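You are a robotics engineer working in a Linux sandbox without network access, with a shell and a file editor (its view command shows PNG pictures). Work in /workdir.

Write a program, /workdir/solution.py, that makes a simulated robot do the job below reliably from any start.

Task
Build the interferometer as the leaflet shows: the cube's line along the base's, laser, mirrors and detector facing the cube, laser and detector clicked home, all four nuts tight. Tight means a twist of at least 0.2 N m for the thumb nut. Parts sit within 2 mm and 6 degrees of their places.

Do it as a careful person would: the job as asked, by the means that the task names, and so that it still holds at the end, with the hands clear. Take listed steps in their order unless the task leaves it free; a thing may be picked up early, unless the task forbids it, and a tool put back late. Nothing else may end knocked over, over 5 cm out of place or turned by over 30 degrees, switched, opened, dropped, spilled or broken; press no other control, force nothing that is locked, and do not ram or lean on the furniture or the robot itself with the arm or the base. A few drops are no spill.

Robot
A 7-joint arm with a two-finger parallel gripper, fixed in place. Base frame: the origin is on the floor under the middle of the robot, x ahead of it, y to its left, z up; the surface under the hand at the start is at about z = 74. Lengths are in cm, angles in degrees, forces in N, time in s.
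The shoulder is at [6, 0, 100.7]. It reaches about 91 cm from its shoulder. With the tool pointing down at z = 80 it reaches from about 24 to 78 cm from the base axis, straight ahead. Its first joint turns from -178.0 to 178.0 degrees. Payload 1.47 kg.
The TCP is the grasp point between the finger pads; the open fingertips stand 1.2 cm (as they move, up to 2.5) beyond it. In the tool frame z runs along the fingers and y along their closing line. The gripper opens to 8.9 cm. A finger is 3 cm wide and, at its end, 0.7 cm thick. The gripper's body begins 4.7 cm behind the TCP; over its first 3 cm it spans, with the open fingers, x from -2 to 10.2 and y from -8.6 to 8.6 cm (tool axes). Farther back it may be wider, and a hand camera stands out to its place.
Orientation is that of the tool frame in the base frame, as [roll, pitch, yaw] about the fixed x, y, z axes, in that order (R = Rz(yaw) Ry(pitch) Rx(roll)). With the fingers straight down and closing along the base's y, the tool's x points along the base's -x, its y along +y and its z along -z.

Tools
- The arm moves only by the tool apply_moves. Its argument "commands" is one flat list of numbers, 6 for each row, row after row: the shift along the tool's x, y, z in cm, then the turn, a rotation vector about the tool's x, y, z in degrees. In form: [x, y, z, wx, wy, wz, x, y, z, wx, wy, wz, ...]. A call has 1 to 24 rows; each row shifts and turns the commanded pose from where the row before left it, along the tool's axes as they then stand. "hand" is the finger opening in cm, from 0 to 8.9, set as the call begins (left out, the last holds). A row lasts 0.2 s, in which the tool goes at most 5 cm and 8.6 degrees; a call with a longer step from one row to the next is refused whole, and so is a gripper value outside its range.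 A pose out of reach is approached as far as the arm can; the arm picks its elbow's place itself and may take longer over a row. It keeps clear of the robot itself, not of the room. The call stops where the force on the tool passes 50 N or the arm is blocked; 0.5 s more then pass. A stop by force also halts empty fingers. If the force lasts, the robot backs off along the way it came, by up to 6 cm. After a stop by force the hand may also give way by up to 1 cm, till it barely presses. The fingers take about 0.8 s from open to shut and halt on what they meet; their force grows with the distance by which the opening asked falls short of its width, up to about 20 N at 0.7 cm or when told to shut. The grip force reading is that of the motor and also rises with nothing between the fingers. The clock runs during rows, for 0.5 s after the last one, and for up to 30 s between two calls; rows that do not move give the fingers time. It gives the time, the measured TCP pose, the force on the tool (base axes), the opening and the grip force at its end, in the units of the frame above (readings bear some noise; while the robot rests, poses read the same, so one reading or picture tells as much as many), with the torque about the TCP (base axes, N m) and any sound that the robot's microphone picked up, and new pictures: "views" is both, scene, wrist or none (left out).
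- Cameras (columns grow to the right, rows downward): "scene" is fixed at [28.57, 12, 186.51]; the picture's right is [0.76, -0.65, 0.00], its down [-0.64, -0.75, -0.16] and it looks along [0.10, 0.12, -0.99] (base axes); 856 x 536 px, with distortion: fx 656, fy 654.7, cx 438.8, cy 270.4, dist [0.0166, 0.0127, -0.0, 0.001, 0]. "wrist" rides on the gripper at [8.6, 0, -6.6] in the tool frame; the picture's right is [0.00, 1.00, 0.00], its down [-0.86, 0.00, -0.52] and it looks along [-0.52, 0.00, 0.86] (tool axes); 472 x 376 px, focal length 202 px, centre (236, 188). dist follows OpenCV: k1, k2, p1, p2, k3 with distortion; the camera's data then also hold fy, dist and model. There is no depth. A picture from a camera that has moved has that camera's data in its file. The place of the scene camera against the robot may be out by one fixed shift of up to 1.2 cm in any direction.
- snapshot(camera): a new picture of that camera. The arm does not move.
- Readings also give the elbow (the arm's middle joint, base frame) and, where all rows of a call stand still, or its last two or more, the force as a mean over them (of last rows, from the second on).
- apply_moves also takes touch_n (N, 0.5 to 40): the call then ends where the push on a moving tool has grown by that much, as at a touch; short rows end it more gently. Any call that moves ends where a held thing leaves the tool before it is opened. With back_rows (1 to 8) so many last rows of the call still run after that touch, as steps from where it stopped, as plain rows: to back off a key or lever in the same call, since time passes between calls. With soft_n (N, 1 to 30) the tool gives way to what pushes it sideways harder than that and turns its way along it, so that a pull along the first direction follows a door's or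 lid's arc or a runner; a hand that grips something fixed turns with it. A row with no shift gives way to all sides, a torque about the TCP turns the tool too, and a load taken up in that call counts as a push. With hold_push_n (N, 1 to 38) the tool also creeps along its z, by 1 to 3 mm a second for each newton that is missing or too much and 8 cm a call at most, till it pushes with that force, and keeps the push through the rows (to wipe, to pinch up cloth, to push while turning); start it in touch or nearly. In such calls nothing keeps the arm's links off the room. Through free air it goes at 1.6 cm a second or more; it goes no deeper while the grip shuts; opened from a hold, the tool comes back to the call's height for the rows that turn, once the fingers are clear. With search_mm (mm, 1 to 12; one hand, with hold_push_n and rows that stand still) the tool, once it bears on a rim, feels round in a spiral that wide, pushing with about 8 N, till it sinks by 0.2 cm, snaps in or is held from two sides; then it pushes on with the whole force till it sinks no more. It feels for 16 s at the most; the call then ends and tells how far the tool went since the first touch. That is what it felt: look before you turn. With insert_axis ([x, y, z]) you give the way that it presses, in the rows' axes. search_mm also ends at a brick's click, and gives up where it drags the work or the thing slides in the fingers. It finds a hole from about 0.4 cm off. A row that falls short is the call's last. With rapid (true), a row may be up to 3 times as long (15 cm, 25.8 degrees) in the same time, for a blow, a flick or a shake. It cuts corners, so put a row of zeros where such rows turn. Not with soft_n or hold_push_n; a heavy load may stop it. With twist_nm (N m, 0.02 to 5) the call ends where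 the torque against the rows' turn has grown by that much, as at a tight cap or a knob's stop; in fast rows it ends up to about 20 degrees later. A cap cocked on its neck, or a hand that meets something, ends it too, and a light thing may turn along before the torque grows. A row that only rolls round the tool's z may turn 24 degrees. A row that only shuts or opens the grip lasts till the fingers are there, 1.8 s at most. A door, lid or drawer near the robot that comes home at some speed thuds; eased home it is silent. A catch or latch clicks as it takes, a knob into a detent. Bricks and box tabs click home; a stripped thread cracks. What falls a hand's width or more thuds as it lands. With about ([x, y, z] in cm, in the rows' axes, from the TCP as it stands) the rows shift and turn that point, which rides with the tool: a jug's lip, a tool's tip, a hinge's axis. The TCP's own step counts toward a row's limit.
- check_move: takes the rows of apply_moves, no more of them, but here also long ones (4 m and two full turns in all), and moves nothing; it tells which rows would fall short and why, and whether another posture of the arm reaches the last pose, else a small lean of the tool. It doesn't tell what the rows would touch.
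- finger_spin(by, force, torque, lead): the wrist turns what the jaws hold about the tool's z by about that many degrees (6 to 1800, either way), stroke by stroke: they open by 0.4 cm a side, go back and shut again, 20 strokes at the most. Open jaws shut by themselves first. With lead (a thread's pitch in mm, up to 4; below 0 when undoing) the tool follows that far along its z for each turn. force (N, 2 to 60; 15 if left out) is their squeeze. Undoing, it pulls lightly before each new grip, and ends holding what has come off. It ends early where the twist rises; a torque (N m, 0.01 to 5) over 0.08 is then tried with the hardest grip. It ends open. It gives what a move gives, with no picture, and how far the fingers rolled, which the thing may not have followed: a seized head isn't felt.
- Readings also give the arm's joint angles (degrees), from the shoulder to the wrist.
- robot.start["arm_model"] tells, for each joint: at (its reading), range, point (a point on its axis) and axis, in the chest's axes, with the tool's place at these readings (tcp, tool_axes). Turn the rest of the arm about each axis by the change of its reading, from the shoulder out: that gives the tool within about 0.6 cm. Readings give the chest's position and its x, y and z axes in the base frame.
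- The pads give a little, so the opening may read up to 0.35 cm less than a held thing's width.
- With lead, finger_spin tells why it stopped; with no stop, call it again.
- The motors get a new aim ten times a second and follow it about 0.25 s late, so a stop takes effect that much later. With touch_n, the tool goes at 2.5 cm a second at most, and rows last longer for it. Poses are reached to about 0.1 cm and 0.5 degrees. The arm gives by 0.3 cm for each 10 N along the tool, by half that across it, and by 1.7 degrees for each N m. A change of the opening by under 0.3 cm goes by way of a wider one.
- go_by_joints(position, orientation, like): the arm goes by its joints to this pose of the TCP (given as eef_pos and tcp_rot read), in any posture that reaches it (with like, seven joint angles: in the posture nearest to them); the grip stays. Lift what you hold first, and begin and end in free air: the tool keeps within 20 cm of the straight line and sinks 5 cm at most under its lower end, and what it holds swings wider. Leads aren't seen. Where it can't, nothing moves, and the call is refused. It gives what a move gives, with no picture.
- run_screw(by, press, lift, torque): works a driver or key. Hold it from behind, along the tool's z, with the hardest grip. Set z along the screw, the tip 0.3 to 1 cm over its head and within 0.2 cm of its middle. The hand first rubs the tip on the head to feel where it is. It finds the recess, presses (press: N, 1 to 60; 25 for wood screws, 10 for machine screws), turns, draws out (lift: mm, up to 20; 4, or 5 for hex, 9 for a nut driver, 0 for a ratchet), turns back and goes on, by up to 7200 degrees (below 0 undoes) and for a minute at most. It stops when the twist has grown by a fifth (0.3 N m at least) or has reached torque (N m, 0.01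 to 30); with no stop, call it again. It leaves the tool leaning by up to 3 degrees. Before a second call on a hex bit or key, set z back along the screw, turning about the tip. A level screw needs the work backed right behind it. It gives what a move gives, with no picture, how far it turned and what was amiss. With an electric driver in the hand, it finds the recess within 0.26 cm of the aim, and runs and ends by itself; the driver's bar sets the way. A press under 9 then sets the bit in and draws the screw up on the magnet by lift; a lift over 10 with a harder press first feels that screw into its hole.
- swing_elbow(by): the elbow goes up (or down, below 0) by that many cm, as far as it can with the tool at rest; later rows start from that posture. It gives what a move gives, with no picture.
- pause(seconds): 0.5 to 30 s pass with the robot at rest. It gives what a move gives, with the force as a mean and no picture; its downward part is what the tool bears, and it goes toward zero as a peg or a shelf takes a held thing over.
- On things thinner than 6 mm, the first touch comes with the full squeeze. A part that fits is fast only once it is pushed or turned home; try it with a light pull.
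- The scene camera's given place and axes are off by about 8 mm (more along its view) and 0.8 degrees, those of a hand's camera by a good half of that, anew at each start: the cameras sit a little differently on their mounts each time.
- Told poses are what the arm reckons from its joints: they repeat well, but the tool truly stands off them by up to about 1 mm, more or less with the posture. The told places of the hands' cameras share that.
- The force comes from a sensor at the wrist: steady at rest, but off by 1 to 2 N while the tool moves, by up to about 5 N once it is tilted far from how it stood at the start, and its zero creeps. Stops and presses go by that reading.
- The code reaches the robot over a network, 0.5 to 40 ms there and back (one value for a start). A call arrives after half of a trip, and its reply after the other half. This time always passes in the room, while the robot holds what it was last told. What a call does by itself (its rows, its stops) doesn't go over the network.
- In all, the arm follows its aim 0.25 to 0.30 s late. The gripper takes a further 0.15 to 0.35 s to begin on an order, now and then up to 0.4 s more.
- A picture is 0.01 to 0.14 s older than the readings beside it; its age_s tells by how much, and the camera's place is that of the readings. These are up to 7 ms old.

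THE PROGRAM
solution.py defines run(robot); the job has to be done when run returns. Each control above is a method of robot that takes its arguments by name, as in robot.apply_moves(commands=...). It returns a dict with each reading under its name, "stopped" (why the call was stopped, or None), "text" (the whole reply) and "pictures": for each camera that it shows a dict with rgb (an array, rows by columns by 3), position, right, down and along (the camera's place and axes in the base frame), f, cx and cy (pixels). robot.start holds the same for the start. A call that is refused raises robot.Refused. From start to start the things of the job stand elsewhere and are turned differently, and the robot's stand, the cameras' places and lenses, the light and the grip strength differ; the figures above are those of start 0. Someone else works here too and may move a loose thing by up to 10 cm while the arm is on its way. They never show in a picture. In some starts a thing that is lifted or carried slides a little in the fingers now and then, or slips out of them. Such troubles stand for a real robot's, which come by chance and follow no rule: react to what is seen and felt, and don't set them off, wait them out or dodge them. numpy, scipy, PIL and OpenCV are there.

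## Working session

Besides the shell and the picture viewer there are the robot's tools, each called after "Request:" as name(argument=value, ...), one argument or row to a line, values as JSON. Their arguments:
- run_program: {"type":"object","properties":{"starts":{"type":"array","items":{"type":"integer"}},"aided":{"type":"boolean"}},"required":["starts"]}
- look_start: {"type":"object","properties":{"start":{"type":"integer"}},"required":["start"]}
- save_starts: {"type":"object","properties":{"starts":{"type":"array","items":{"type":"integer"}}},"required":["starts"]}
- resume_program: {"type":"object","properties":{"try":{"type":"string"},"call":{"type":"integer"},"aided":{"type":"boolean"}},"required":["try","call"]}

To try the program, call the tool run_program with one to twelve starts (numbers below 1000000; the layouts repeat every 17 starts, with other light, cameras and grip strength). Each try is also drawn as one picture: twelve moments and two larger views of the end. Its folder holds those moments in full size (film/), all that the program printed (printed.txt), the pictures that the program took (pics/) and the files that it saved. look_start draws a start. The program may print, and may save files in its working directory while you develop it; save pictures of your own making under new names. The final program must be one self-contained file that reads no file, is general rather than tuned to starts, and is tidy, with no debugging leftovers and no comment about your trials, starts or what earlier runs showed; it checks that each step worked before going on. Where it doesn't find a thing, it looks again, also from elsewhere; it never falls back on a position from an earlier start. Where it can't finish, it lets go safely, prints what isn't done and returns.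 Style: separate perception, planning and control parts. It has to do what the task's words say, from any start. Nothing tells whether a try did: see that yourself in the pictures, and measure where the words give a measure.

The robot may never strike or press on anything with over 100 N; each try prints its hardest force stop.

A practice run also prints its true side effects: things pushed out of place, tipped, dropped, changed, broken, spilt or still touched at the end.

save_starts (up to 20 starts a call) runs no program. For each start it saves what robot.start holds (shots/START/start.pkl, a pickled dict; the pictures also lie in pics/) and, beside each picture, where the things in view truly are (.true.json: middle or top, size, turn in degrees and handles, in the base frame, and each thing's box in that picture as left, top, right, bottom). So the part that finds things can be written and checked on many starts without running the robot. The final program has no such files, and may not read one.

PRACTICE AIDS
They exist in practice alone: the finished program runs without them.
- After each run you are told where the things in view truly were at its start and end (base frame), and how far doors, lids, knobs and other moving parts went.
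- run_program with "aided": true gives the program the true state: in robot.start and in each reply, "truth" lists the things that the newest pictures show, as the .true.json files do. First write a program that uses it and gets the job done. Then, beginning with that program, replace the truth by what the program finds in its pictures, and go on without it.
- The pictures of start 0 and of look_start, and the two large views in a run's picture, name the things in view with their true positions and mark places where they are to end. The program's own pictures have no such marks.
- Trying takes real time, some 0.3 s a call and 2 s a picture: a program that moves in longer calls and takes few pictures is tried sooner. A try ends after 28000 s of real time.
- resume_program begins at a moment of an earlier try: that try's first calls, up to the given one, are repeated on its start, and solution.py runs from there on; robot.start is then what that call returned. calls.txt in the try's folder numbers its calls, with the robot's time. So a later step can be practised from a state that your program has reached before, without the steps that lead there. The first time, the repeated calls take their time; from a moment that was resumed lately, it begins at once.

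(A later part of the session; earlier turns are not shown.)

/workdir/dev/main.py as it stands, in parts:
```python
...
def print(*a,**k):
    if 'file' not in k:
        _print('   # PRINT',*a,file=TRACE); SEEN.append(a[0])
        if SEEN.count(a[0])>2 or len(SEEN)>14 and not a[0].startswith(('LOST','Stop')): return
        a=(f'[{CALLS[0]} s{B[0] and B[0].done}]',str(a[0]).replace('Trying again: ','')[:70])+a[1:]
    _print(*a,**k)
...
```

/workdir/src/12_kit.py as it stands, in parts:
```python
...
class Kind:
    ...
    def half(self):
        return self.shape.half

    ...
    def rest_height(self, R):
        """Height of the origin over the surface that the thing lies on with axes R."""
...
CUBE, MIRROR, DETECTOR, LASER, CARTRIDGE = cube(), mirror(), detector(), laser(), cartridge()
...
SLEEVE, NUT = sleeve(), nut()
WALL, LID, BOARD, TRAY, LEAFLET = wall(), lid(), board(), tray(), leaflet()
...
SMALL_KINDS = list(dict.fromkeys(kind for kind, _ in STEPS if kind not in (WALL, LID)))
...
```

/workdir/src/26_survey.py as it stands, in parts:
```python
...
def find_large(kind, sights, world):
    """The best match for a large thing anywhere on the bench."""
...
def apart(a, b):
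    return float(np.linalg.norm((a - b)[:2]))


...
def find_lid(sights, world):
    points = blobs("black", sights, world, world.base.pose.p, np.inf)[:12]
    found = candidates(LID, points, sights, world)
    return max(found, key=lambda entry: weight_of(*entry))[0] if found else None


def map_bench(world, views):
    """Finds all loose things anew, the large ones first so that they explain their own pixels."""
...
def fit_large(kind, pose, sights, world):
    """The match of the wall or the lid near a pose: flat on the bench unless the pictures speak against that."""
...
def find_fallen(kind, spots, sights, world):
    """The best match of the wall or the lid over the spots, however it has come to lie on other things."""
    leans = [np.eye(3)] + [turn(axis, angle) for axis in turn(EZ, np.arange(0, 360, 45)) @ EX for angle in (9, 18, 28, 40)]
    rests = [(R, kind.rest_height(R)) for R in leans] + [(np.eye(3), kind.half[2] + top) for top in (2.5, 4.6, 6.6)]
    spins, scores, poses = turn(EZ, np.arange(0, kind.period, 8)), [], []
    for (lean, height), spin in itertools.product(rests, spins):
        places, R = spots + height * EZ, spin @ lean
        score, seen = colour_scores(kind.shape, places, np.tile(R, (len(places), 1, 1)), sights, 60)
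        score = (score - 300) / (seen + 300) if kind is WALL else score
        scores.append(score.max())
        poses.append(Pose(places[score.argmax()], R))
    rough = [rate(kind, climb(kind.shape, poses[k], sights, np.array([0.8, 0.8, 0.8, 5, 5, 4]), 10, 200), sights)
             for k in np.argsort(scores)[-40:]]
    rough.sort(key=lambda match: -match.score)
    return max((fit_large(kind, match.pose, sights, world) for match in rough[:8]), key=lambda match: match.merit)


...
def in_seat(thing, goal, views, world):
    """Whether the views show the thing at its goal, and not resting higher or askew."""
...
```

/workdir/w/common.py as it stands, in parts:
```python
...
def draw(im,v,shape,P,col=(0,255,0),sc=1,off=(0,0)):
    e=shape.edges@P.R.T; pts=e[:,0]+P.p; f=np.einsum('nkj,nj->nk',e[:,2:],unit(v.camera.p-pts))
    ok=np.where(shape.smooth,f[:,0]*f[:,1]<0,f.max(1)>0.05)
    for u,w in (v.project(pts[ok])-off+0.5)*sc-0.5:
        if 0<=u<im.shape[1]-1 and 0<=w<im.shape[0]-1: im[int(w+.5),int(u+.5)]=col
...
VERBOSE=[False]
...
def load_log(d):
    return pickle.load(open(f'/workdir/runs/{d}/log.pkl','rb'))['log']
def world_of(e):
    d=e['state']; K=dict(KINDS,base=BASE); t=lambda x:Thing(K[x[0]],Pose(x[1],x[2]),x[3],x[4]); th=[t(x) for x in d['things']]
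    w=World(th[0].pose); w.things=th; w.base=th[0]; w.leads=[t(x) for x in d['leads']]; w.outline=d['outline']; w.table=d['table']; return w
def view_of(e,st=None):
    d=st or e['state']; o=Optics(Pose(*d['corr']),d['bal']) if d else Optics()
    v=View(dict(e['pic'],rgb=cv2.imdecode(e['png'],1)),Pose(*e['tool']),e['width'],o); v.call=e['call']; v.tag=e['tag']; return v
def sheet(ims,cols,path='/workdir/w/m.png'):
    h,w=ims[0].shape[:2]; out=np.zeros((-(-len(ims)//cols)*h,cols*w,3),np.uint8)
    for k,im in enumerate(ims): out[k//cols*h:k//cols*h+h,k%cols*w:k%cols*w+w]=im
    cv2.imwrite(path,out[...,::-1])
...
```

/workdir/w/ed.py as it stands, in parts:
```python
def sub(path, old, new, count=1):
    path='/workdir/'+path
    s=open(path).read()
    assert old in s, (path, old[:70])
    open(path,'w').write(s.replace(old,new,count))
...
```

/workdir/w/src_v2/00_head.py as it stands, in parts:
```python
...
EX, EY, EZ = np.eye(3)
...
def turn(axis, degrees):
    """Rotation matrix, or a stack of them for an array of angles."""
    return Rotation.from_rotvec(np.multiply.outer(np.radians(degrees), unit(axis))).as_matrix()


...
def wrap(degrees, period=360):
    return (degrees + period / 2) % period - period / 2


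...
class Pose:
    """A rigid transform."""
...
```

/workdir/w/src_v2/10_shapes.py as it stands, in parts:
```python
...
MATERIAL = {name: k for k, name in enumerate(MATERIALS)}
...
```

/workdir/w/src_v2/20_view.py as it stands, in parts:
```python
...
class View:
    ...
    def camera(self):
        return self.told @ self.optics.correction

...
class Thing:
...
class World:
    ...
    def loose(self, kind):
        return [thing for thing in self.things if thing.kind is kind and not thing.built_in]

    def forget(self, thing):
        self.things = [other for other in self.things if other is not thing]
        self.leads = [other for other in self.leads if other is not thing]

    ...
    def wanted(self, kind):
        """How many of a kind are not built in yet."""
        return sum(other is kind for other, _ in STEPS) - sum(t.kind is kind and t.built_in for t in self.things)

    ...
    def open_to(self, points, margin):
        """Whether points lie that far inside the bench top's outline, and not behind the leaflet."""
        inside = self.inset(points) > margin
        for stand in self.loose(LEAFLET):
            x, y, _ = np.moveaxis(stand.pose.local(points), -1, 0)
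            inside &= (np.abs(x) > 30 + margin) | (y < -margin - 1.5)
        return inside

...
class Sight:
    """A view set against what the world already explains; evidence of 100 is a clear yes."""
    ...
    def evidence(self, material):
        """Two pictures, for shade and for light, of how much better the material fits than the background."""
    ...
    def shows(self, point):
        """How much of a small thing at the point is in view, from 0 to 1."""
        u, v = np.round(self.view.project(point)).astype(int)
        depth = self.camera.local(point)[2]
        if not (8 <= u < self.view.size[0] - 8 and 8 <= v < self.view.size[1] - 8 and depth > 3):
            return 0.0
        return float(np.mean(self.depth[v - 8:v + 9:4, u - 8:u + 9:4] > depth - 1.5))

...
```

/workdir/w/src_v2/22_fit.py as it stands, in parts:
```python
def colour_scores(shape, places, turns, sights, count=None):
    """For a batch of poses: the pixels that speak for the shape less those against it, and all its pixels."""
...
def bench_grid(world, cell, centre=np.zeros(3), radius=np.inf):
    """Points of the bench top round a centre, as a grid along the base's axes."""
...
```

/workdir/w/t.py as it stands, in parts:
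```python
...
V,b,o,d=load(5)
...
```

```bash
cd /workdir && cat src/22_fit.py && sed -n 1,400p src/10_shapes.py | grep -n "^class\|^def\|    def" && cat w/t1.py w/common.py
```

```text
def colour_scores(shape, places, turns, sights, count=None):
    """For a batch of poses: the pixels that speak for the shape less those against it, and all its pixels."""
    chosen = np.flatnonzero(shape.materials != MATERIAL["any"])
    share = 1.0
    if count and count < len(chosen):
        share = len(chosen) / count
        chosen = np.random.default_rng(0).choice(chosen, count, replace=False)
    points, normals = shape.points[chosen].astype(np.float32), shape.normals[chosen].astype(np.float32)
    offsets, areas = (points * normals).sum(1), (shape.areas[chosen] * share).astype(np.float32)
    materials, which = np.unique(shape.materials[chosen], return_inverse=True)
    scores, seen = np.zeros(len(places)), np.zeros(len(places))
    for start, sight in itertools.product(range(0, len(places), 400), sights):
        view, part = sight.view, slice(start, start + 400)
        if sight is sights[0]:
            rows = 2 * which + (turns[part, 2] @ normals.T > 0.55)
        (width, height), (cx, cy) = view.size, view.centre.astype(np.float32) + 0.5
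        R = (sight.camera.R.T @ turns[part]).astype(np.float32)
        p = sight.camera.local(places[part]).astype(np.float32)
        x, y, z = [R[:, k] @ points.T + p[:, k:k + 1] for k in range(3)]
        scale = np.float32(view.f) / np.maximum(z, 1)
        pixel = (np.clip(y * scale + cy, 0, height - 1).astype(np.int32) * width
                 + np.clip(x * scale + cx, 0, width - 1).astype(np.int32))
        facing = np.maximum(-np.einsum("nij,ni->nj", R, p) @ normals.T - offsets, 0)
        weight = facing * areas * scale * scale * scale * (sight.depth.ravel()[pixel] > np.maximum(z - 0.6, 1))
        scores[part] += (weight * sight.stacked(tuple(materials))[pixel + rows * (width * height)]).sum(1) / view.f
        seen[part] += weight @ (areas > 0) / view.f
    return scores / 100, seen


def climb(shape, pose, sights, spread, rounds=8, count=500, axes=np.eye(3)):
    """Improves the pose's colour score by trying ever smaller random changes (three shifts, three turns)."""
    random, spread = np.random.default_rng(1), np.r_[spread[:3], np.radians(spread[3:])]
    for _ in range(rounds):
        twists = random.normal(size=(24, 6)) * spread @ np.kron(np.eye(2), axes).T
        twists = np.vstack([twists, -twists, np.zeros(6)])
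        turns = Rotation.from_rotvec(twists[:, 3:]).as_matrix() @ pose.R
        scores = colour_scores(shape, pose.p + twists[:, :3], turns, sights, count)[0]
        best = np.argsort(-scores)[:6]
        weights = np.array([6, 4, 3, 2, 1, 1]) * (scores[best] >= scores[-1])
        pose, spread = pose.nudged(weights @ twists[best] / weights.sum()), spread * 0.8
    return pose


@dataclass
class Match:
    """A pose found for a kind of thing, its colour score, and that score per pixel."""
    kind: Kind
    pose: Pose
    score: float
    quality: float
    edges: float = 0.0

    @property
    def merit(self):
        """The score, with found edges and the usual way up counting for it."""
        return self.score * (0.5 + self.edges) * (1.06 if self.pose.tilt < 30 else 1)


def rate(kind, pose, sights):
    scores, seen = colour_scores(kind.shape, pose.p[None], pose.R[None], sights)
    return Match(kind, pose, scores[0], scores[0] / (seen[0] + 10))


def resting_turns(kind, step, ups):
    """The ways in which a kind can lie on a level surface, in steps of yaw."""
    turns = []
    for up in ups:
        span = (kind.period or step) if abs(up[2]) > 0.99 else 360
        turns += list(turn(EZ, np.arange(0, span, step)) @ swing(up, EZ))
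    return np.array(turns)


def grid_around(point, radius, step):
    steps = np.arange(-round(radius / step), round(radius / step) + 1) * step
    return np.array([(point[0] + x, point[1] + y, 0) for x in steps for y in steps if math.hypot(x, y) <= radius + 1e-6])


def search(kind, spots, sights, cell, yaw_step, keep, count, ups=None):
    """The best resting poses of a kind over the spots (points of the surface that it lies on)."""
    turns = resting_turns(kind, yaw_step, ups or kind.ups)
    places = (spots[None] + np.array([kind.rest_height(R) for R in turns])[:, None, None] * EZ).reshape(-1, 3)
    turns = np.repeat(turns, len(spots), axis=0)
    (scores, seen), matches = colour_scores(kind.shape, places, turns, sights, count), []
    if kind is WALL:        # it is so thin that even the nearest pose may miss most of it
        scores = (scores - 300) / (seen + 300)
    while len(matches) < keep and np.isfinite(scores).any():
        best = scores.argmax()
        pose = climb(kind.shape, Pose(places[best], turns[best]), sights, np.array([cell, cell, 0, 0, 0, yaw_step]) * 0.6)
        matches.append(rate(kind, pose, sights))
        if kind.period:
            twins = turns[best] @ turn(EZ, np.arange(0, 360, kind.period))
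            alike = np.einsum("nij,kij->nk", turns, twins).max(1) > 1 + 2 * math.cos(math.radians(2.5 * yaw_step))
        else:
            along = turns[:, :, 2] @ turns[best][:, 2]
            alike = (np.abs(along) if kind.reversible else along) > math.cos(math.radians(2.5 * yaw_step))
        scores[alike & (np.linalg.norm(places - places[best], axis=1) < 4 * cell)] = -np.inf
    return sorted(matches, key=lambda match: -match.merit)


def best_sights(sights, point, count):
    ranked = sorted(((sight.worth(point), k) for k, sight in enumerate(sights)), reverse=True)
    return [sights[k] for worth, k in ranked[:count] if worth > 0]


def search_near(kind, point, sights, world, radius=1.0, keep=3):
    spots = grid_around(point, radius, 0.5)
    spots[:, 2] = world.table if kind is LID else world.support(spots)
    return search(kind, spots, sights, 0.5, 6 if kind is LID else 20, keep, 120)


def bench_grid(world, cell, centre=np.zeros(3), radius=np.inf):
    """Points of the bench top round a centre, as a grid along the base's axes."""
    corners = world.base.pose.local(np.c_[world.outline, np.zeros(len(world.outline))])
    middle = world.base.pose.local(centre)
    low, high = np.maximum(corners.min(0) - 2, middle - radius), np.minimum(corners.max(0) + 2, middle + radius)
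    x, y = np.meshgrid(*[np.arange(low[k], max(high[k], low[k] + 2), cell) for k in (0, 1)])
    return world.base.pose(np.dstack([x, y, np.full(x.shape, -DECK_HEIGHT)]))


def blobs(material, sights, world, centre, radius, least=0.08):
    """Places where unexplained pixels of a material gather, the strongest first."""
    grid = bench_grid(world, 0.4, centre, radius + 3)
    grid[..., 2] = world.support(grid)
    best = np.zeros(grid.shape[:2], np.float32)
    for height in (0.8, 2.2):
        total, weight = np.zeros_like(best), np.zeros_like(best)
        for sight in sights:
            points = grid + height * EZ
            free = sight.view.sample(sight.depth, points) > sight.camera.local(points)[..., 2] - 1
            near = free / (np.sum((points - sight.camera.p) ** 2, axis=2) / 900) ** 2
            total += near * sight.view.sample(sight.evidence(MATERIAL[material]).max(0).clip(0).astype(np.float32), points)
            weight += near
        mean = total / (weight + 0.1) / 100
        best = np.maximum(best, cv2.GaussianBlur(mean, (0, 0), 1.3) - cv2.GaussianBlur(mean, (0, 0), 6))
    peaks = (best >= cv2.dilate(best, np.ones((7, 7)))) & (best > least) & world.open_to(grid, -1.5)
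    peaks &= np.linalg.norm((grid - centre)[..., :2], axis=2) < radius
    return grid[peaks][np.argsort(-best[peaks])]


def match_edges(view, shape, pose, reach, depth=None):
    """For the shape's visible edge points: the points, the picture's normals, the offsets along them
    to the strongest change of colour nearby, and how strong that is."""
    camera = view.camera
    edges = shape.edges @ pose.R.T
    points = edges[:, 0] + pose.p
    facing = np.einsum("nkj,nj->nk", edges[:, 2:], unit(camera.p - points))
    shown = np.where(shape.smooth, facing[:, 0] * facing[:, 1] < 0, facing.max(1) > 0.12)
    pixels = view.project(points)
    shown &= np.all((pixels > reach + 2) & (pixels < np.array(view.size) - reach - 3), axis=1)
    if depth is not None:
        u, v = np.round(pixels[shown]).astype(int).T
        shown[shown] = depth[v, u] > camera.local(points[shown])[:, 2] - 0.3
    points, pixels = points[shown], pixels[shown]
    if not len(points):
        return points, pixels, np.zeros(0), np.zeros(0)
    along = unit(view.project(points + 0.05 * edges[shown, 1]) - pixels)
    across = along[:, ::-1] * [1, -1]
    steps = np.arange(-reach - 1, reach + 1.01, 0.5)
    profile = 0
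    for aside in (-1, 0, 1):
        uv = ((pixels + aside * along)[:, None] + steps[:, None] * across[:, None]).astype(np.float32)
        profile = profile + cv2.remap(view.tone, uv[..., 0], uv[..., 1], cv2.INTER_CUBIC) / 3
    change = np.linalg.norm(profile[:, 2:] - profile[:, :-2], axis=2)
    before, here, after, steps = change[:, :-2], change[:, 1:-1], change[:, 2:], steps[2:-2]
    peaks = here * (here >= before) * (here >= after) * np.exp(-(steps / reach) ** 2)
    pick = np.arange(len(points)), peaks.argmax(1)
    bend = np.minimum(before[pick] - 2 * here[pick] + after[pick], -1e-6)
    offsets = steps[pick[1]] + np.clip(0.25 * (before[pick] - after[pick]) / bend, -0.25, 0.25)
    return points, across, offsets, here[pick] * (peaks[pick] > 0)


def fit_edges(shape, pose, sights, slack, axes=np.eye(3), reaches=(3, 2.5, 2, 1.5, 1.5), faint=7.0):
    """Moves the pose till the shape's edges lie on those of the pictures.

    sights are (view, depth of what may hide the shape); slack is how far the pose may stray, three
    shifts and three turns along the given axes. Returns the pose and the share of edges found.
    """
    frame = np.kron(np.eye(2), axes)
    stiffness = frame @ np.diag(1 / np.r_[slack[:3], np.radians(slack[3:])] ** 2) @ frame.T
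    strayed, support = np.zeros(6), 0.0
    for reach in reaches:
        rows, offsets, strengths = [], [], []
        for view, depth in sights:
            points, across, offset, strength = match_edges(view, shape, pose, reach, depth)
            camera = view.camera
            local = camera.local(points)
            slope = np.c_[across, -(across * local[:, :2]).sum(1) / local[:, 2]] * view.f / local[:, 2:] @ camera.R.T
            rows.append(np.c_[slope, np.cross(points - pose.p, slope)])
            offsets.append(offset)
            strengths.append(strength)
        J, offsets, strengths = np.vstack(rows), np.concatenate(offsets), np.concatenate(strengths)
        if len(J) < 8:
            return pose, 0.0
        trust = np.clip((strengths / faint - 0.5) / 1.5, 0, 1)
        step = np.zeros(6)
        for scale in (1, 0.5, 0.3, 0.25):
            weight = trust / (1 + ((offsets - J @ step) / (scale * reach)) ** 2)
            step = np.linalg.solve(J.T * weight @ J + stiffness, J.T * weight @ offsets - stiffness @ strayed)
        pose, strayed = pose.nudged(step), strayed + step
        support = float(np.mean(trust * np.exp(-((offsets - J @ step) / 0.7) ** 2)))
    return pose, support
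43:class Solid:
50:    def placed(self, pose):
54:    def corners(self):
57:    def distance(self, points):
66:    def entry(self, origin, rays):
79:def block(low, high, material="any"):
84:def midpoints(length, step):
89:class Shape:
92:    def __init__(self, name, step=0.16, edge_step=0.2):
100:    def add_surface(self, points, normals, area, material):
106:    def add_edge(self, points, tangents, left, right, smooth=False):
110:    def line(self, a, b, left, right, smooth=False):
115:    def outline(self, corners, sense, foot=False):
122:    def box(self, size, material, centre=(0, 0, 0), edges=True):
136:    def cylinder(self, radius, height, material, centre=(0, 0, 0), axis=EZ, edges=True):
157:    def paint(self, normal, point, inside, material):
161:    def patch(self, normal, corners, material, edges=True):
173:    def spot(self, normal, centre, radius, material, edges=True):
183:    def half(self):
187:def flat(x0, x1, y0, y1, z):
VERBOSE[0]=False
L=load_log('018_start44'); sv=[e for e in L if 'look_down' in e['tag'] and e['call']>620]
print(len(sv))
for es in (sv[:11],sv[11:26]):
    W=world_of(es[0]); views=[view_of(e) for e in es]; t=time.time(); map_bench(W,views)
    print([(x.kind.name,x.pose.p,round(x.pose.yaw),round(x.pose.tilt)) for x in W.things if x.kind in (WALL,LID,MIRROR)],round(time.time()-t))
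w=W.loose(WALL)[0]; m=rate(WALL,w.pose,[Sight(v,W,[w]) for v in views]); print(m.quality)
ims=[]
for v in sorted(views,key=lambda v:apart(v.camera.p,w.pose.p))[:3]:
    im=np.clip(v.tone*1.3,0,255).astype(np.uint8); draw(im,v,WALL.shape,w.pose); ims.append(im)
sheet(ims,3)
import pickle,time,sys
sys.path.insert(0,'/workdir/w')
from mont import montage
np.set_printoptions(precision=2,suppress=True,linewidth=170)
def load(s):
    d=pickle.load(open(f'/workdir/data/s{s}.pkl','rb')); o=Optics(Pose(*d['corr'])); V={}
    for l in d['log']: V.setdefault(l['tag'],[]).append(View(l['pic'],Pose(*l['tool']),l['width'],o))
    return V,Pose(*d['base']),o,d
TRUTH=pickle.load(open('/workdir/data/truth.pkl','rb'))
NAMES={'beam splitter cube':CUBE,'aperture slide':APERTURE,'lens slide':LENS,'mirror mount':MIRROR,'wave plate slide':WAVE_PLATE,'filter slide':FILTER,'drying cartridge':CARTRIDGE,'housing wall':WALL,'clear lid':LID,'corner sleeve':SLEEVE,'laser module':LASER,'detector module':DETECTOR,'thumb nut':NUT}
def truth_pose(e):
    k=NAMES[e['name']]; c=np.array(e['centre'],float)-[0,0,0.05]; y=e['yaw'] or 0
    if k is MIRROR: P=level(c,y+180); P.p+=0.2*P.R[:,0]
    elif k is DETECTOR: P=level(c,y+90); P.p-=0.1*P.R[:,0]
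    elif k is LID: P=level(c,y); P.p[2]=e['foot_top_z'][0]+0.2
    else: P=level(c,y)
    return k,P
def mosaic(views,b,x0,x1,y0,y1,z,cell):
    x,y=np.meshgrid(np.arange(x0,x1,cell),np.arange(y1,y0,-cell)); g=b(np.dstack([x,y,np.full(x.shape,z)]))
    tot=np.zeros(x.shape+(3,)); w=np.zeros(x.shape)+1e-12
    for v in views:
        k=v.sample((v.hand_depth>99).astype(np.float32),g)*(np.sum((g-v.camera.p)**2,2)/600)**-8
        tot+=k[...,None]*v.sample(v.tone,g); w+=k
    return np.clip(tot/w[...,None],0,255).astype(np.uint8)
KINDS={k.name:k for k in (CUBE,MIRROR,DETECTOR,LASER,CARTRIDGE,LENS,APERTURE,FILTER,WAVE_PLATE,SLEEVE,NUT,WALL,LID,BOARD,TRAY,LEAFLET)}
def load_world(s):
    V,b,o,d=load(s); o.balance=white_balance(V['base'],b); W=World(b); W.outline,th=pickle.load(open(f'/workdir/data/big{s}.pkl','rb'))
    W.things+=[Thing(KINDS[n],Pose(p,R)) for n,p,R in th]
    return V,W
def draw(im,v,shape,P,col=(0,255,0),sc=1,off=(0,0)):
    e=shape.edges@P.R.T; pts=e[:,0]+P.p; f=np.einsum('nkj,nj->nk',e[:,2:],unit(v.camera.p-pts))
    ok=np.where(shape.smooth,f[:,0]*f[:,1]<0,f.max(1)>0.05)
    for u,w in (v.project(pts[ok])-off+0.5)*sc-0.5:
        if 0<=u<im.shape[1]-1 and 0<=w<im.shape[0]-1: im[int(w+.5),int(u+.5)]=col
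def crop(v,p,r,size=160,things=()):
    c=v.project(p); rad=r*v.f/v.camera.local(p)[2]; sc=size/(2*rad); off=c-rad
    M=np.array([[sc,0,(0.5-off[0])*sc-0.5],[0,sc,(0.5-off[1])*sc-0.5]])
    im=np.clip(cv2.warpAffine(v.tone,M,(size,size),flags=cv2.INTER_CUBIC),0,255).astype(np.uint8)
    for sh,P,col in things: draw(im,v,sh,P,col,sc,off)
    return im
def fit_params(make,x0,inst,slack=None,reaches=(3,2,1.5,1.2,1.2),faint=7):
    """make(x)->Shape; inst=[[pose,[(view,depth)]]]. Gauss-Newton on the edge offsets, poses eliminated."""
    x=np.array(x0,float)+0.00137; n=len(x)
    for reach in reaches:
        sh=make(x); D=[]
        for k in range(n):
            for eps in (1e-4,-1e-4):
                s2=make(x+eps*np.eye(n)[k])
                if len(s2.edges)==len(sh.edges): D.append((s2.edges[:,0]-sh.edges[:,0])/eps); break
        D=np.array(D); from scipy.spatial import cKDTree; tree=cKDTree(sh.edges[:,0]); H=np.eye(n)*4; g=np.zeros(n); res=[]
        for it in inst:
            if slack is not None: it[0]=fit_edges(sh,it[0],it[1],slack,reaches=(reach,),faint=faint)[0]
            P=it[0]; J=[];O=[];Wt=[]
            for v,dep in it[1]:
                pts,ac,of,st=match_edges(v,sh,P,reach,dep)
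                if not len(pts): continue
                idx=tree.query(P.local(pts))[1]; c=v.camera; lo=c.local(pts)
                sl=np.c_[ac,-(ac*lo[:,:2]).sum(1)/lo[:,2]]*v.f/lo[:,2:]@c.R.T
                J.append(np.c_[np.einsum('knj,nj->nk',D[:,idx]@P.R.T,sl),sl,np.cross(pts-P.p,sl)]); O.append(of); Wt.append(np.clip((st/faint-0.5)/1.5,0,1)/(1+(of/(0.4*reach))**2))
            if not J: continue
            J=np.vstack(J);O=np.concatenate(O);Wt=np.concatenate(Wt); A=J.T*Wt@J; bb=J.T*Wt@O; res.append(O[Wt>0.2])
            if slack is None: H+=A[:n,:n]; g+=bb[:n]
            else:
                Ci=np.linalg.inv(A[n:,n:]+np.diag(1/np.r_[slack[:3],np.radians(slack[3:])]**2)); H+=A[:n,:n]-A[:n,n:]@Ci@A[n:,:n]; g+=bb[:n]-A[:n,n:]@Ci@bb[n:]
        x+=np.linalg.solve(H,g)
    r=np.concatenate(res); print('  x',x.round(3).tolist(),'n',len(r),'mad %.2f'%np.median(abs(r))); return x
def hd(views): return [(v,v.hand_depth) for v in views]
def load_close(s):
    L=pickle.load(open(f'/workdir/runs/005_start{s}/shots.pkl','rb')); o=Optics(); G=[]
    for p in L:
        v=View(p,Pose(p['tcp'],p['R']),p['width'],o)
        if not G or G[-1][0]!=p['tag'] or (len(G[-1][1])==4 and p['tag']!='base'): G.append((p['tag'],[]))
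        G[-1][1].append(v)
    V,W=load_world(s); b=calibrate(G[0][1],W.base.pose,o); o.balance=white_balance(G[0][1],b); W.move_base(b)
    return G[1:],W
def truth_world(s):
    V,W=load_world(s); views=V['survey']+V['close']+V['base'][:2]
    try: W.things+=[Thing(KINDS[n],Pose(p,R)) for n,p,R in pickle.load(open(f'data/things{s}.pkl','rb'))]
    except FileNotFoundError:
        S=[Sight(v,W) for v in views]; n=len(W.things)
        for e in TRUTH[s]:
            k,P=truth_pose(e)
            if k is WALL: continue
            if e['tilt']>3:
                M=examine(k,P.p,best_sights(S,P.p,3),W); P=min(M,key=lambda m:abs(m.pose.tilt-e['tilt'])//15).pose
                P.p[2]=e['foot_top_z'][0]-0.06+k.rest_height(P.R)
            W.things.append(Thing(k,P))
        for nm,p,R in pickle.load(open(f'data/small{s}.pkl','rb')):
            if nm=='nut' and all(np.linalg.norm(t.pose.p-p)>1.5 for t in W.things): W.things.append(Thing(NUT,level([p[0],p[1],W.support(p)+0.7])))
        pickle.dump([(t.kind.name,t.pose.p,t.pose.R) for t in W.things[n:]],open(f'data/things{s}.pkl','wb'))
    return W
VERBOSE=[False]
def debug(*a):
    if VERBOSE[0]: print(*a)
# usage: from w/mk.sh scripts: L=load_log(dir) ; v=view_of(entry)
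def load_log(d):
    return pickle.load(open(f'/workdir/runs/{d}/log.pkl','rb'))['log']
def world_of(e):
    d=e['state']; K=dict(KINDS,base=BASE); t=lambda x:Thing(K[x[0]],Pose(x[1],x[2]),x[3],x[4]); th=[t(x) for x in d['things']]
    w=World(th[0].pose); w.things=th; w.base=th[0]; w.leads=[t(x) for x in d['leads']]; w.outline=d['outline']; w.table=d['table']; return w
def view_of(e,st=None):
    d=st or e['state']; o=Optics(Pose(*d['corr']),d['bal']) if d else Optics()
    v=View(dict(e['pic'],rgb=cv2.imdecode(e['png'],1)),Pose(*e['tool']),e['width'],o); v.call=e['call']; v.tag=e['tag']; return v
def sheet(ims,cols,path='/workdir/w/m.png'):
    h,w=ims[0].shape[:2]; out=np.zeros((-(-len(ims)//cols)*h,cols*w,3),np.uint8)
    for k,im in enumerate(ims): out[k//cols*h:k//cols*h+h,k%cols*w:k%cols*w+w]=im
    cv2.imwrite(path,out[...,::-1])
def label(im,t):
    im=np.ascontiguousarray(im); cv2.putText(im,str(t),(2,11),cv2.FONT_HERSHEY_SIMPLEX,0.4,(255,255,0),1); return im
def kin_of(run):
    d=pickle.load(open(f'/workdir/runs/{run}/log.pkl','rb'))['states'][0]
    return Kinematics({'arm_model':d['arm_model'],'chest position':d['chest']})
```

```bash
cd /workdir && sed -n 120,240p src/20_view.py; cat w/ed.py w/mk.sh w/tr.sh; cat w/t_plan.py w/t_survey.py
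```

```text
    weight: float = 0.0         # how strongly the pictures speak for it

    @property
    def solids(self):
        return [solid.placed(self.pose) for solid in self.kind.shape.solids]


class World:
    """What is known of the bench and the things on it."""

    def __init__(self, base_pose):
        self.base = Thing(BASE, base_pose)
        self.things = [self.base]
        self.leads = []             # further guesses at where small things lie
        self.bumps = []             # solids where the fingers met something unseen
        self.taken = []             # places that seemed free but were not, since the bench was last mapped
        self.table = base_pose.p[2] - DECK_HEIGHT
        self.outline = base_pose(flat(-75, 75, -35, 55, 0))[:, :2]

    def loose(self, kind):
        return [thing for thing in self.things if thing.kind is kind and not thing.built_in]

    def forget(self, thing):
        self.things = [other for other in self.things if other is not thing]
        self.leads = [other for other in self.leads if other is not thing]

    def ranked(self, kind, goal):
        """Where to look for a thing of that kind: strays on the base, then sure things near the goal, then leads."""
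        surest = max((thing.weight for thing in self.loose(kind)), default=0)
        things = sorted(self.loose(kind), key=lambda thing: (not self.on_base(thing.pose.p), -min(thing.weight, surest / 2),
                                                             np.linalg.norm(thing.pose.p - goal)))
        return things + sorted((lead for lead in self.leads if lead.kind is kind), key=lambda lead: -lead.weight)

    def wanted(self, kind):
        """How many of a kind are not built in yet."""
        return sum(other is kind for other, _ in STEPS) - sum(t.kind is kind and t.built_in for t in self.things)

    def inset(self, points):
        """How far points lie inside the bench top's outline."""
        sides = unit(np.roll(self.outline, -1, axis=0) - self.outline)
        inward = sides[:, ::-1] * (-1, 1)
        return (np.asarray(points)[..., :2] @ inward.T - (self.outline * inward).sum(1)).min(-1)

    def open_to(self, points, margin):
        """Whether points lie that far inside the bench top's outline, and not behind the leaflet."""
        inside = self.inset(points) > margin
        for stand in self.loose(LEAFLET):
            x, y, _ = np.moveaxis(stand.pose.local(points), -1, 0)
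            inside &= (np.abs(x) > 30 + margin) | (y < -margin - 1.5)
        return inside

    def support(self, points, without=None):
        """Height of what a small thing at these points would rest on."""
        points = np.asarray(points, float)
        height = np.full(points.shape[:-1], self.table)
        for thing in self.things:
            if thing.kind in (BOARD, TRAY, LID, BASE) and thing is not without:
                for solid in thing.solids[:2 if thing.kind is BASE else 1]:
                    over = np.all(np.abs(solid.pose.local(points)[..., :2]) < solid.half[:2], axis=-1)
                    height = np.where(over, np.maximum(height, solid.pose.p[2] + solid.half[2]), height)
        return height

    def move_base(self, pose):
        change = level(pose.p, pose.yaw) @ self.base.pose.inv()
        for thing in self.things:
            if thing.built_in:
                thing.pose = change @ thing.pose
        self.base.pose = level(pose.p, pose.yaw)

    def on_base(self, point):
        return bool(np.all(np.abs(self.base.pose.local(point)[:2]) < BASE.half[:2] + 0.5))


class Sight:
    """A view set against what the world already explains; evidence of 100 is a clear yes."""

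    def __init__(self, view, world, without=()):
        self.view, self.camera = view, view.camera
        depth, material = view.cast([s for thing in world.things if thing not in without for s in thing.solids])
        rays = view.rays()[::2, ::2]
        ground = self.camera.p + rays * ((world.table - self.camera.p[2]) / np.minimum(rays[..., 2:], -1e-3))
        bench = cv2.resize((world.inset(ground) > 0.2).astype(np.uint8), view.size) > 0
        material = np.where(np.isinf(depth), np.where(bench, MATERIAL["bench"], MATERIAL["floor"]), material)
        self.depth = np.minimum(depth, view.hand_depth).astype(np.float32)
        background = ANY_LIGHT[MATERIAL["bench"]][view.codes] - 1
        for k in np.unique(material):
            near = cv2.dilate((material == k).astype(np.uint8), np.ones((5, 5))) > 0
            background[near] = np.maximum(background[near], ANY_LIGHT[k][view.codes[near]])
        self.background, self.on_board, self.planes = background, material == MATERIAL["board"], {}
        self.depth[[0, -1]] = self.depth[:, [0, -1]] = 0

    def evidence(self, material):
        """Two pictures, for shade and for light, of how much better the material fits than the background."""
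        if material not in self.planes:
            likelihood = LIKELIHOOD[material][:, self.view.codes]
            floor = np.where(self.on_board & (likelihood > 0.5), 0, -100)      # the board's colour is that of many parts
            planes = np.clip((likelihood - self.background) * 20, floor, 120).astype(np.int8)
            planes[:, self.view.hand_depth < 99] = 0
            planes[0] *= material != MATERIAL["silver"]
            self.planes[material] = planes
        return self.planes[material]

    def stacked(self, materials):
        if materials not in self.planes:
            self.planes[materials] = np.stack([self.evidence(material) for material in materials]).ravel()
        return self.planes[materials]

    def shows(self, point):
        """How much of a small thing at the point is in view, from 0 to 1."""
        u, v = np.round(self.view.project(point)).astype(int)
        depth = self.camera.local(point)[2]
        if not (8 <= u < self.view.size[0] - 8 and 8 <= v < self.view.size[1] - 8 and depth > 3):
            return 0.0
        return float(np.mean(self.depth[v - 8:v + 9:4, u - 8:u + 9:4] > depth - 1.5))

    def worth(self, point):
        """The same, weighted by how large the thing appears."""
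        return self.shows(point) / np.sum((point - self.camera.p) ** 2)
def sub(path, old, new, count=1):
    path='/workdir/'+path
    s=open(path).read()
    assert old in s, (path, old[:70])
    open(path,'w').write(s.replace(old,new,count))
def cut(path, a, b, new):
    """replace from marker a up to (not including) marker b (None = end)"""
    path='/workdir/'+path
    s=open(path).read(); i=s.index(a); j=s.index(b,i) if b else len(s)
    open(path,'w').write(s[:i]+new+s[j:])
#!/bin/bash
export OMP_NUM_THREADS=1 OPENBLAS_NUM_THREADS=1; cd /workdir; cat src/*.py w/common.py $1 > w/t_$$.py; shift; python3 w/t_$$.py "$@"; rm w/t_$$.py
#!/bin/bash
# w/tr.sh run from to [width] : trace between call numbers, without swings and looks
awk -v a=$2 -v b=$3 '/^[0-9]+ /{n=$1} n>=a&&n<=b' /workdir/runs/$1/trace.txt | grep -v 'swing_to.*J4 [0-9]* $\|look<look_from\|move<travel.*J4 [0-9]* $\|set_hand<travel' | sed "s/stopped in row \([0-9]*\): the force on the tool changed.*/TOUCH\1/; s/, 'insert_axis': \[[^]]*\]//; s/; the commanded pose is now the measured one/ ANCHOR/; s/-0\.0\([],]\)/0\1/g; s/ 0\.0\([],]\)/ 0\1/g; s/, /,/g" | cut -c1-${4:-230}
for s in map(int,sys.argv[1:]):
    W=truth_world(s); P=Planner(Kinematics(load(s)[3]['start']),W); out=[]; t0=time.time()
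    for kind,seat in STEPS:
        for it in range(4):
            if not W.loose(kind): out.append('NONE '+kind.name); break
            th=min(W.loose(kind),key=lambda t:t.pose.tilt) if it==0 else th; t=time.time()
            try: tr=P.next_transfer(th,seat)
            except Trouble as e: out.append('FAIL '+kind.name+str(W.base.pose.local(th.pose.p).round(0))); W.things.remove(th); break
            tool=tr.thing.pose@tr.grasp.tool; ln=180-tool.tilt; ar=obstacles(W,tr.thing); g=P.room(tr.grasp,tr.thing.pose,ar)[ar.top>tr.thing.pose.p[2]-tr.thing.kind.rest_height(tr.thing.pose.R)+0.25].min()
            if not tr.final or ln>20 or g<0.3 or tr.grasp.merit<0.3 or time.time()-t>5: out.append(f'{tr.thing.kind.name[:4]} {tr.thing.pose.tilt:.0f}>{tr.goal.tilt:.0f} l{ln:.0f} m{tr.grasp.merit:.1f} {time.time()-t:.0f}s')
            tr.thing.pose=tr.goal
            if tr.final: th.built_in=True; break
        else: out.append('LOOP '+kind.name)
    print(s,round(time.time()-t0),' | '.join(out),flush=True)
# survey regression: for each truth thing: S=in things, L<rank>=only a lead, MISSING; plus false things
for s in map(int,sys.argv[1:]):
    T=truth_world(s); V,W=load_world(s); t0=time.time()
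    W.things=[t for t in T.things if t.kind not in SMALL_KINDS]
    identify(W,V['survey'],W.base.pose.p,np.inf); out=[]
    for t in T.things:
        if t.kind in SMALL_KINDS and not any(apart(o.pose.p,t.pose.p)<1.5 for o in W.loose(t.kind)):
            r=[k for k,o in enumerate(W.ranked(t.kind,W.base.pose.p)) if apart(o.pose.p,t.pose.p)<2]
            out.append(f"{t.kind.name[:4]}:{'L%d'%r[0] if r else 'MISSING'}@{W.support(t.pose.p)-W.table:.1f}")
    S=None
    for t in T.things:
        if t.kind in SMALL_KINDS and W.support(t.pose.p)-W.table>0.7:
            out+=[f'({t.kind.name[:4]} {o.weight:.1f})' for o in W.loose(t.kind) if apart(o.pose.p,t.pose.p)<1.5]
    false=[f'{o.kind.name[:4]}{o.weight:.1f}' for o in W.things if o.kind in SMALL_KINDS and not any(apart(o.pose.p,t.pose.p)<1.5 for t in T.loose(o.kind))]
    print(s,round(time.time()-t0),' '.join(out),'| false',' '.join(false),flush=True)
```

View /workdir/w/m.png

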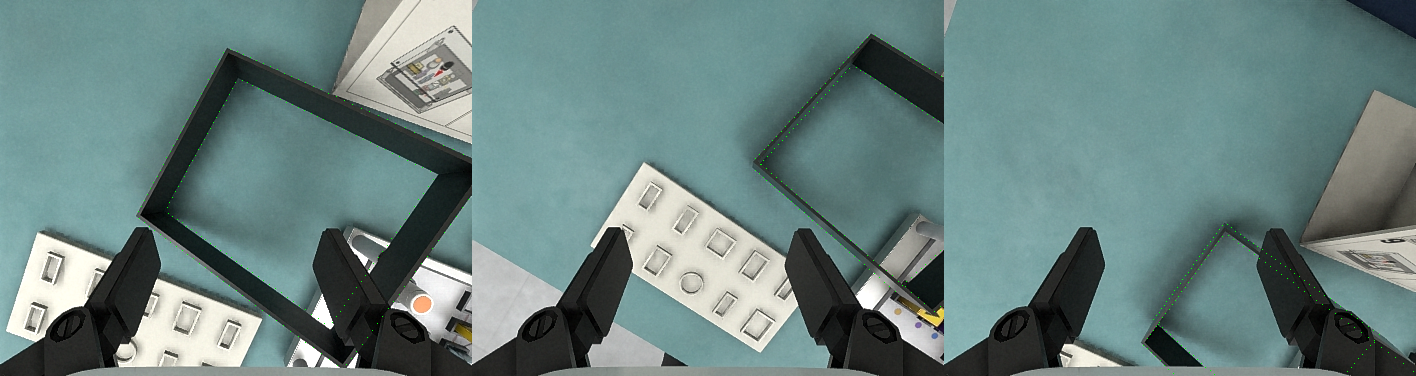

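```bash
cd /workdir && cat > w/t1.py <<'E'
VERBOSE[0]=False
def big(W,views):
    W.things=[t for t in W.things if t.built_in or t is W.base]; out=[]
    for kind in (TRAY, LEAFLET, BOARD, WALL, LID):
        if kind in (TRAY, LEAFLET, BOARD) or W.wanted(kind):
            sights=[Sight(v,W) for v in views]
            m=find_lid(sights,W) if kind is LID else find_large(kind,sights,W)
            if kind in (WALL,LID): out.append(f'{kind.name} q{m.quality:.2f} e{m.edges:.2f} s{m.score:.0f}')
            if m and m.quality>kind.doubt: W.things.append(Thing(kind,m.pose))
    return out
L=load_log('018_start44'); sv=[e for e in L if 'look_down' in e['tag'] and e['call']>620]
for es in (sv[:11],sv[11:26]):
    W=world_of(es[0]); views=[view_of(e) for e in es]; print('44',big(W,views),flush=True)
for r in (34,35,36,39,42,43,45,46,47,48,57):
    L=load_log(f'018_start{r}'); es=[e for e in L if 'look_down' in e['tag']][:11]
    nx=[e for e in L if e['call']>es[-1]['call']][0]
    W=world_of(nx); print(r,big(W,[view_of(e) for e in es]),flush=True)
E
timeout 570 w/mk.sh w/t1.py
```

```text
44 ['wall q0.39 e0.12 s3171', 'lid q0.77 e0.77 s3072']
44 ['wall q-0.13 e0.14 s-7526', 'lid q0.53 e0.05 s330']
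34 ['wall q0.41 e0.57 s15751', 'lid q0.74 e0.74 s2494']
35 ['wall q0.59 e0.53 s20253', 'lid q0.75 e0.61 s2190']
36 ['wall q0.47 e0.33 s17764', 'lid q0.72 e0.54 s2428']
39 ['wall q0.48 e0.47 s15385', 'lid q0.75 e0.66 s2421']
42 ['wall q0.60 e0.52 s18914', 'lid q0.73 e0.74 s2576']
43 ['wall q0.43 e0.56 s15360', 'lid q0.72 e0.63 s2264']
45 ['wall q0.64 e0.55 s21563', 'lid q0.74 e0.90 s1572']
46 ['wall q0.50 e0.47 s18880', 'lid q0.73 e0.64 s2657']
47 ['wall q0.43 e0.47 s17448', 'lid q0.74 e0.68 s2263']
48 ['wall q0.43 e0.46 s14096', 'lid q0.72 e0.45 s2309']
57 ['wall q0.33 e0.46 s12114', 'lid q0.75 e0.50 s2332']
```

```bash
cd /workdir && cat > w/t1.py <<'E'
VERBOSE[0]=False
L=load_log('018_start44'); sv=[e for e in L if 'look_down' in e['tag'] and e['call']>620]
es=sv[:11]
W=world_of(es[0]); views=[view_of(e) for e in es]
W.things=[t for t in W.things if t.built_in or t is W.base or t.kind in (TRAY,LEAFLET,BOARD)]
sights=[Sight(v,W) for v in views]
spots = bench_grid(W, 1.8).reshape(-1, 3); t=time.time()
m=find_fallen(WALL, spots[W.open_to(spots, 2)], sights, W); print(m.pose.p,m.pose.yaw,m.pose.tilt,m.quality,m.edges,m.score,time.time()-t)
es2=sv[11:26]; v2=[view_of(e) for e in es2]; s2=[Sight(v,W) for v in v2]
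m2=find_fallen(WALL, spots[W.open_to(spots, 2)], s2, W); print(m2.pose.p,m2.pose.yaw,m2.pose.tilt,m2.quality,m2.edges,m2.score)
m3=fit_large(WALL,m2.pose,sights,W); print(m3.pose.p,m3.pose.yaw,m3.pose.tilt,m3.quality,m3.edges,m3.score)
ims=[]
for v in sorted(views,key=lambda v:apart(v.camera.p,m2.pose.p))[:3]:
    im=np.clip(v.tone*1.3,0,255).astype(np.uint8); draw(im,v,WALL.shape,m.pose); draw(im,v,WALL.shape,m2.pose,(255,0,0)); ims.append(im)
sheet(ims,3)
E
timeout 570 w/mk.sh w/t1.py
```

```text
[39.39 74.21 80.11] 75.78112995742086 55.481253860931744 0.5224990452582647 0.10700822880596689 3201.300625 15.940446138381958
[35.16 57.35 78.39] 126.43671759596994 15.460643568464063 0.522520771513156 0.5065611273861247 35533.46669921875
[35.25 57.25 78.41] 126.37991088301271 15.17351139303291 0.4333162770963195 0.6579659790578346 9371.95359375
```

```bash
cd /workdir && cat > w/t1.py <<'E'
VERBOSE[0]=False
L=load_log('018_start44'); sv=[e for e in L if 'look_down' in e['tag'] and e['call']>620]
for es in (sv[:11],sv[11:26]):
    W=world_of(sv[0]); views=[view_of(e) for e in es]
    W.things=[t for t in W.things if t.built_in or t is W.base or t.kind in (TRAY,LEAFLET,BOARD)]
    sights=[Sight(v,W) for v in views]; kind=WALL
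    spots = bench_grid(W, 1.8).reshape(-1, 3); spots=spots[W.open_to(spots,2)]
    leans = [np.eye(3)] + [turn(axis, angle) for axis in turn(EZ, np.arange(0, 360, 45)) @ EX for angle in (9, 18, 28, 40)]
    rests = [(R, kind.rest_height(R)) for R in leans] + [(np.eye(3), kind.half[2] + top) for top in (2.5, 4.6, 6.6)]
    S,N,P,Y=[],[],[],[]
    for (lean, height), spin in itertools.product(rests, turn(EZ, np.arange(0, kind.period, 8))):
        places, R = spots + height * EZ, spin @ lean
        score, seen = colour_scores(kind.shape, places, np.tile(R, (len(places), 1, 1)), sights, 60)
        S.append(score);N.append(seen);P.append(places);Y.append(np.full(len(places),Pose(R=R).yaw))
    S,N,P,Y=map(np.concatenate,(S,N,P,Y))
    true=(np.linalg.norm(P-(35.2,57.3,78.4),axis=1)<2.2)&(np.abs(wrap(Y-126.4,180))<9)
    for nm,c in (('norm300',(S-300)/(N+300)),('raw',S),('norm3000',(S-3000)/(N+3000)),('+.3',S+0.3*N),('+.5',S+.5*N),('+.7',S+.7*N),('sq',(S+N)**2/(N+3000))):
        print(nm,(c>c[true].max()).sum(),end='; ')
    k=np.flatnonzero(true)[S[true].argmax()]; print(S[k],N[k])
E
timeout 570 w/mk.sh w/t1.py
```

```text
norm300 2086; raw 318; norm3000 535; +.3 79; +.5 102; +.7 195; sq 122; 4606.656484375 22560.392944335938
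norm300 27; raw 17; norm3000 13; +.3 49; +.5 97; +.7 200; sq 104; 11767.956550292969 54421.753021240234
```

```bash
cd /workdir && sed -n 108,122p src/20_view.py && grep -n "built_in" src/*.py | wc -l && cp -r src w/src_v2b && PYTHONPATH=w python3 - <<'E'
from ed import *
sub('src/26_survey.py','''        score, seen = colour_scores(kind.shape, places, np.tile(R, (len(places), 1, 1)), sights, 60)
        score = (score - 300) / (seen + 300) if kind is WALL else score
''','''        score = np.dot((1, 0.3), colour_scores(kind.shape, places, np.tile(R, (len(places), 1, 1)), sights, 60))
''')
sub('src/26_survey.py','for k in np.argsort(scores)[-40:]]','for k in np.argsort(scores)[-60:]]')
E
cat > w/t1.py <<'E'
VERBOSE[0]=False
L=load_log('018_start44'); sv=[e for e in L if 'look_down' in e['tag'] and e['call']>620]
print(len(sv))
for es in (sv[:11],sv[11:26]):
    W=world_of(es[0]); views=[view_of(e) for e in es]; t=time.time(); map_bench(W,views)
    print([(x.kind.name,x.pose.p,round(x.pose.yaw),round(x.pose.tilt)) for x in W.things if x.kind in (WALL,LID,MIRROR)],round(time.time()-t))
E
timeout 570 w/mk.sh w/t1.py
```

```text
    @cached_property
    def hand_depth(self):
        depth = self.cast([solid.placed(self.tool) for solid in hand_solids(self.width)[:-1]])[0]
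        return cv2.erode(np.minimum(depth, 999).astype(np.float32), np.ones((3, 3)))


@dataclass(eq=False)
class Thing:
    kind: Kind
    pose: Pose
    built_in: bool = False
    weight: float = 0.0         # how strongly the pictures speak for it

    @property
9
41
[('mirror', array([48.76, 31.13, 77.21]), 135, 0), ('mirror', array([49.46, 38.63, 77.21]), -135, 0), ('wall', array([30.53, 70.01, 81.38]), 38, 4), ('lid', array([71.54, 18.56, 74.26]), -45, 0)] 18
[('mirror', array([48.76, 31.13, 77.21]), 135, 0), ('mirror', array([49.46, 38.63, 77.21]), -135, 0), ('wall', array([35.16, 57.35, 78.39]), 126, 15), ('lid', array([71.51, 18.58, 74.29]), -45, 0)] 53
```

```bash
cd /workdir && cat > w/t2.py <<'E'
# audit statistics on views taken to check the wall (distance 12)
import io,contextlib
for r in sys.argv[1:]:
    L=load_log(r); es=[e for e in L if 'is_seated' in e['tag'] and e['state']['done']==14][:2]
    if not es: continue
    W=world_of(es[-1]); views=[view_of(e) for e in es]; out=[]; t=time.time()
    for th in W.things:
        if th.built_in and th.kind is not SLEEVE:
            VERBOSE[0]=True; b=io.StringIO()
            with contextlib.redirect_stdout(b): ok=in_seat(th,th.pose,views,W)
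            sh=max(Sight(v,W,[th]).shows(th.pose.p) for v in views)
            if not ok or sh<0.8: out.append(f'{ok} sh{sh:.1f} '+b.getvalue().strip()[8:])
    print(r,round(time.time()-t),*out,sep='\n   ',flush=True)
E
timeout 570 w/mk.sh w/t2.py 018_start34 018_start35 018_start36 018_start39 018_start42 018_start43 018_start45 018_start46 018_start47 018_start48 018_start57
```

```text
018_start34
   2
018_start35
   2
018_start36
   2
018_start39
   2
018_start42
   2
018_start43
   2
018_start45
   2
018_start46
   2
018_start47
   2
018_start48
   2
   False sh1.0 lens [ 0.1  -0.04 -0.09] t6.2 proud -0.09 q0.69 ['0.58', '0.58', '0.53', '0.39']
018_start57
   2
```

```bash
cd /workdir && cat > w/t1.py <<'E'
VERBOSE[0]=False
L=load_log('018_start44'); sv=[e for e in L if 'look_down' in e['tag'] and e['call']>620]
es=sv[:11]
W=world_of(es[0]); views=[view_of(e) for e in es]
map_bench(W,views); print([(x.kind.name,x.pose.p,round(x.pose.yaw),round(x.pose.tilt)) for x in W.things if x.kind not in SMALL_KINDS])
print(W.outline)
w=W.loose(WALL)[0]; W.forget(w)
W.things=[t for t in W.things if t.built_in or t is W.base or t.kind in (TRAY,LEAFLET,BOARD)]
ims=[]
for v in sorted(views,key=lambda v:apart(v.camera.p,w.pose.p))[:3]:
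    im=np.clip(v.tone*1.3,0,255).astype(np.uint8); draw(im,v,WALL.shape,w.pose); ims.append(im)
for v in sorted(views,key=lambda v:apart(v.camera.p,w.pose.p))[:3]:
    e=Sight(v,W).evidence(MATERIAL['soot']).max(0).astype(int); ims.append(np.dstack([np.clip(e+110,0,255)]*3).astype(np.uint8))
sheet(ims,3)
E
timeout 570 w/mk.sh w/t1.py
```

```text
[('base', array([43.52, 36.36, 75.81]), -45, 0), ('tray', array([54.8 ,  7.48, 74.2 ]), 135, 0), ('leaflet', array([62.14, 47.84, 74.01]), -42, 0), ('board', array([15.99, 49.65, 74.41]), -46, 0), ('wall', array([30.53, 70.01, 81.38]), 38, 4), ('lid', array([71.54, 18.56, 74.26]), -45, 0)]
[[103.42   4.6 ]
 [ 97.28  41.3 ]
 [ 48.92  90.52]
 [ 11.8   96.26]
 [-18.75  65.72]
 [ 21.33  25.19]
 [ 72.87 -25.94]]
```

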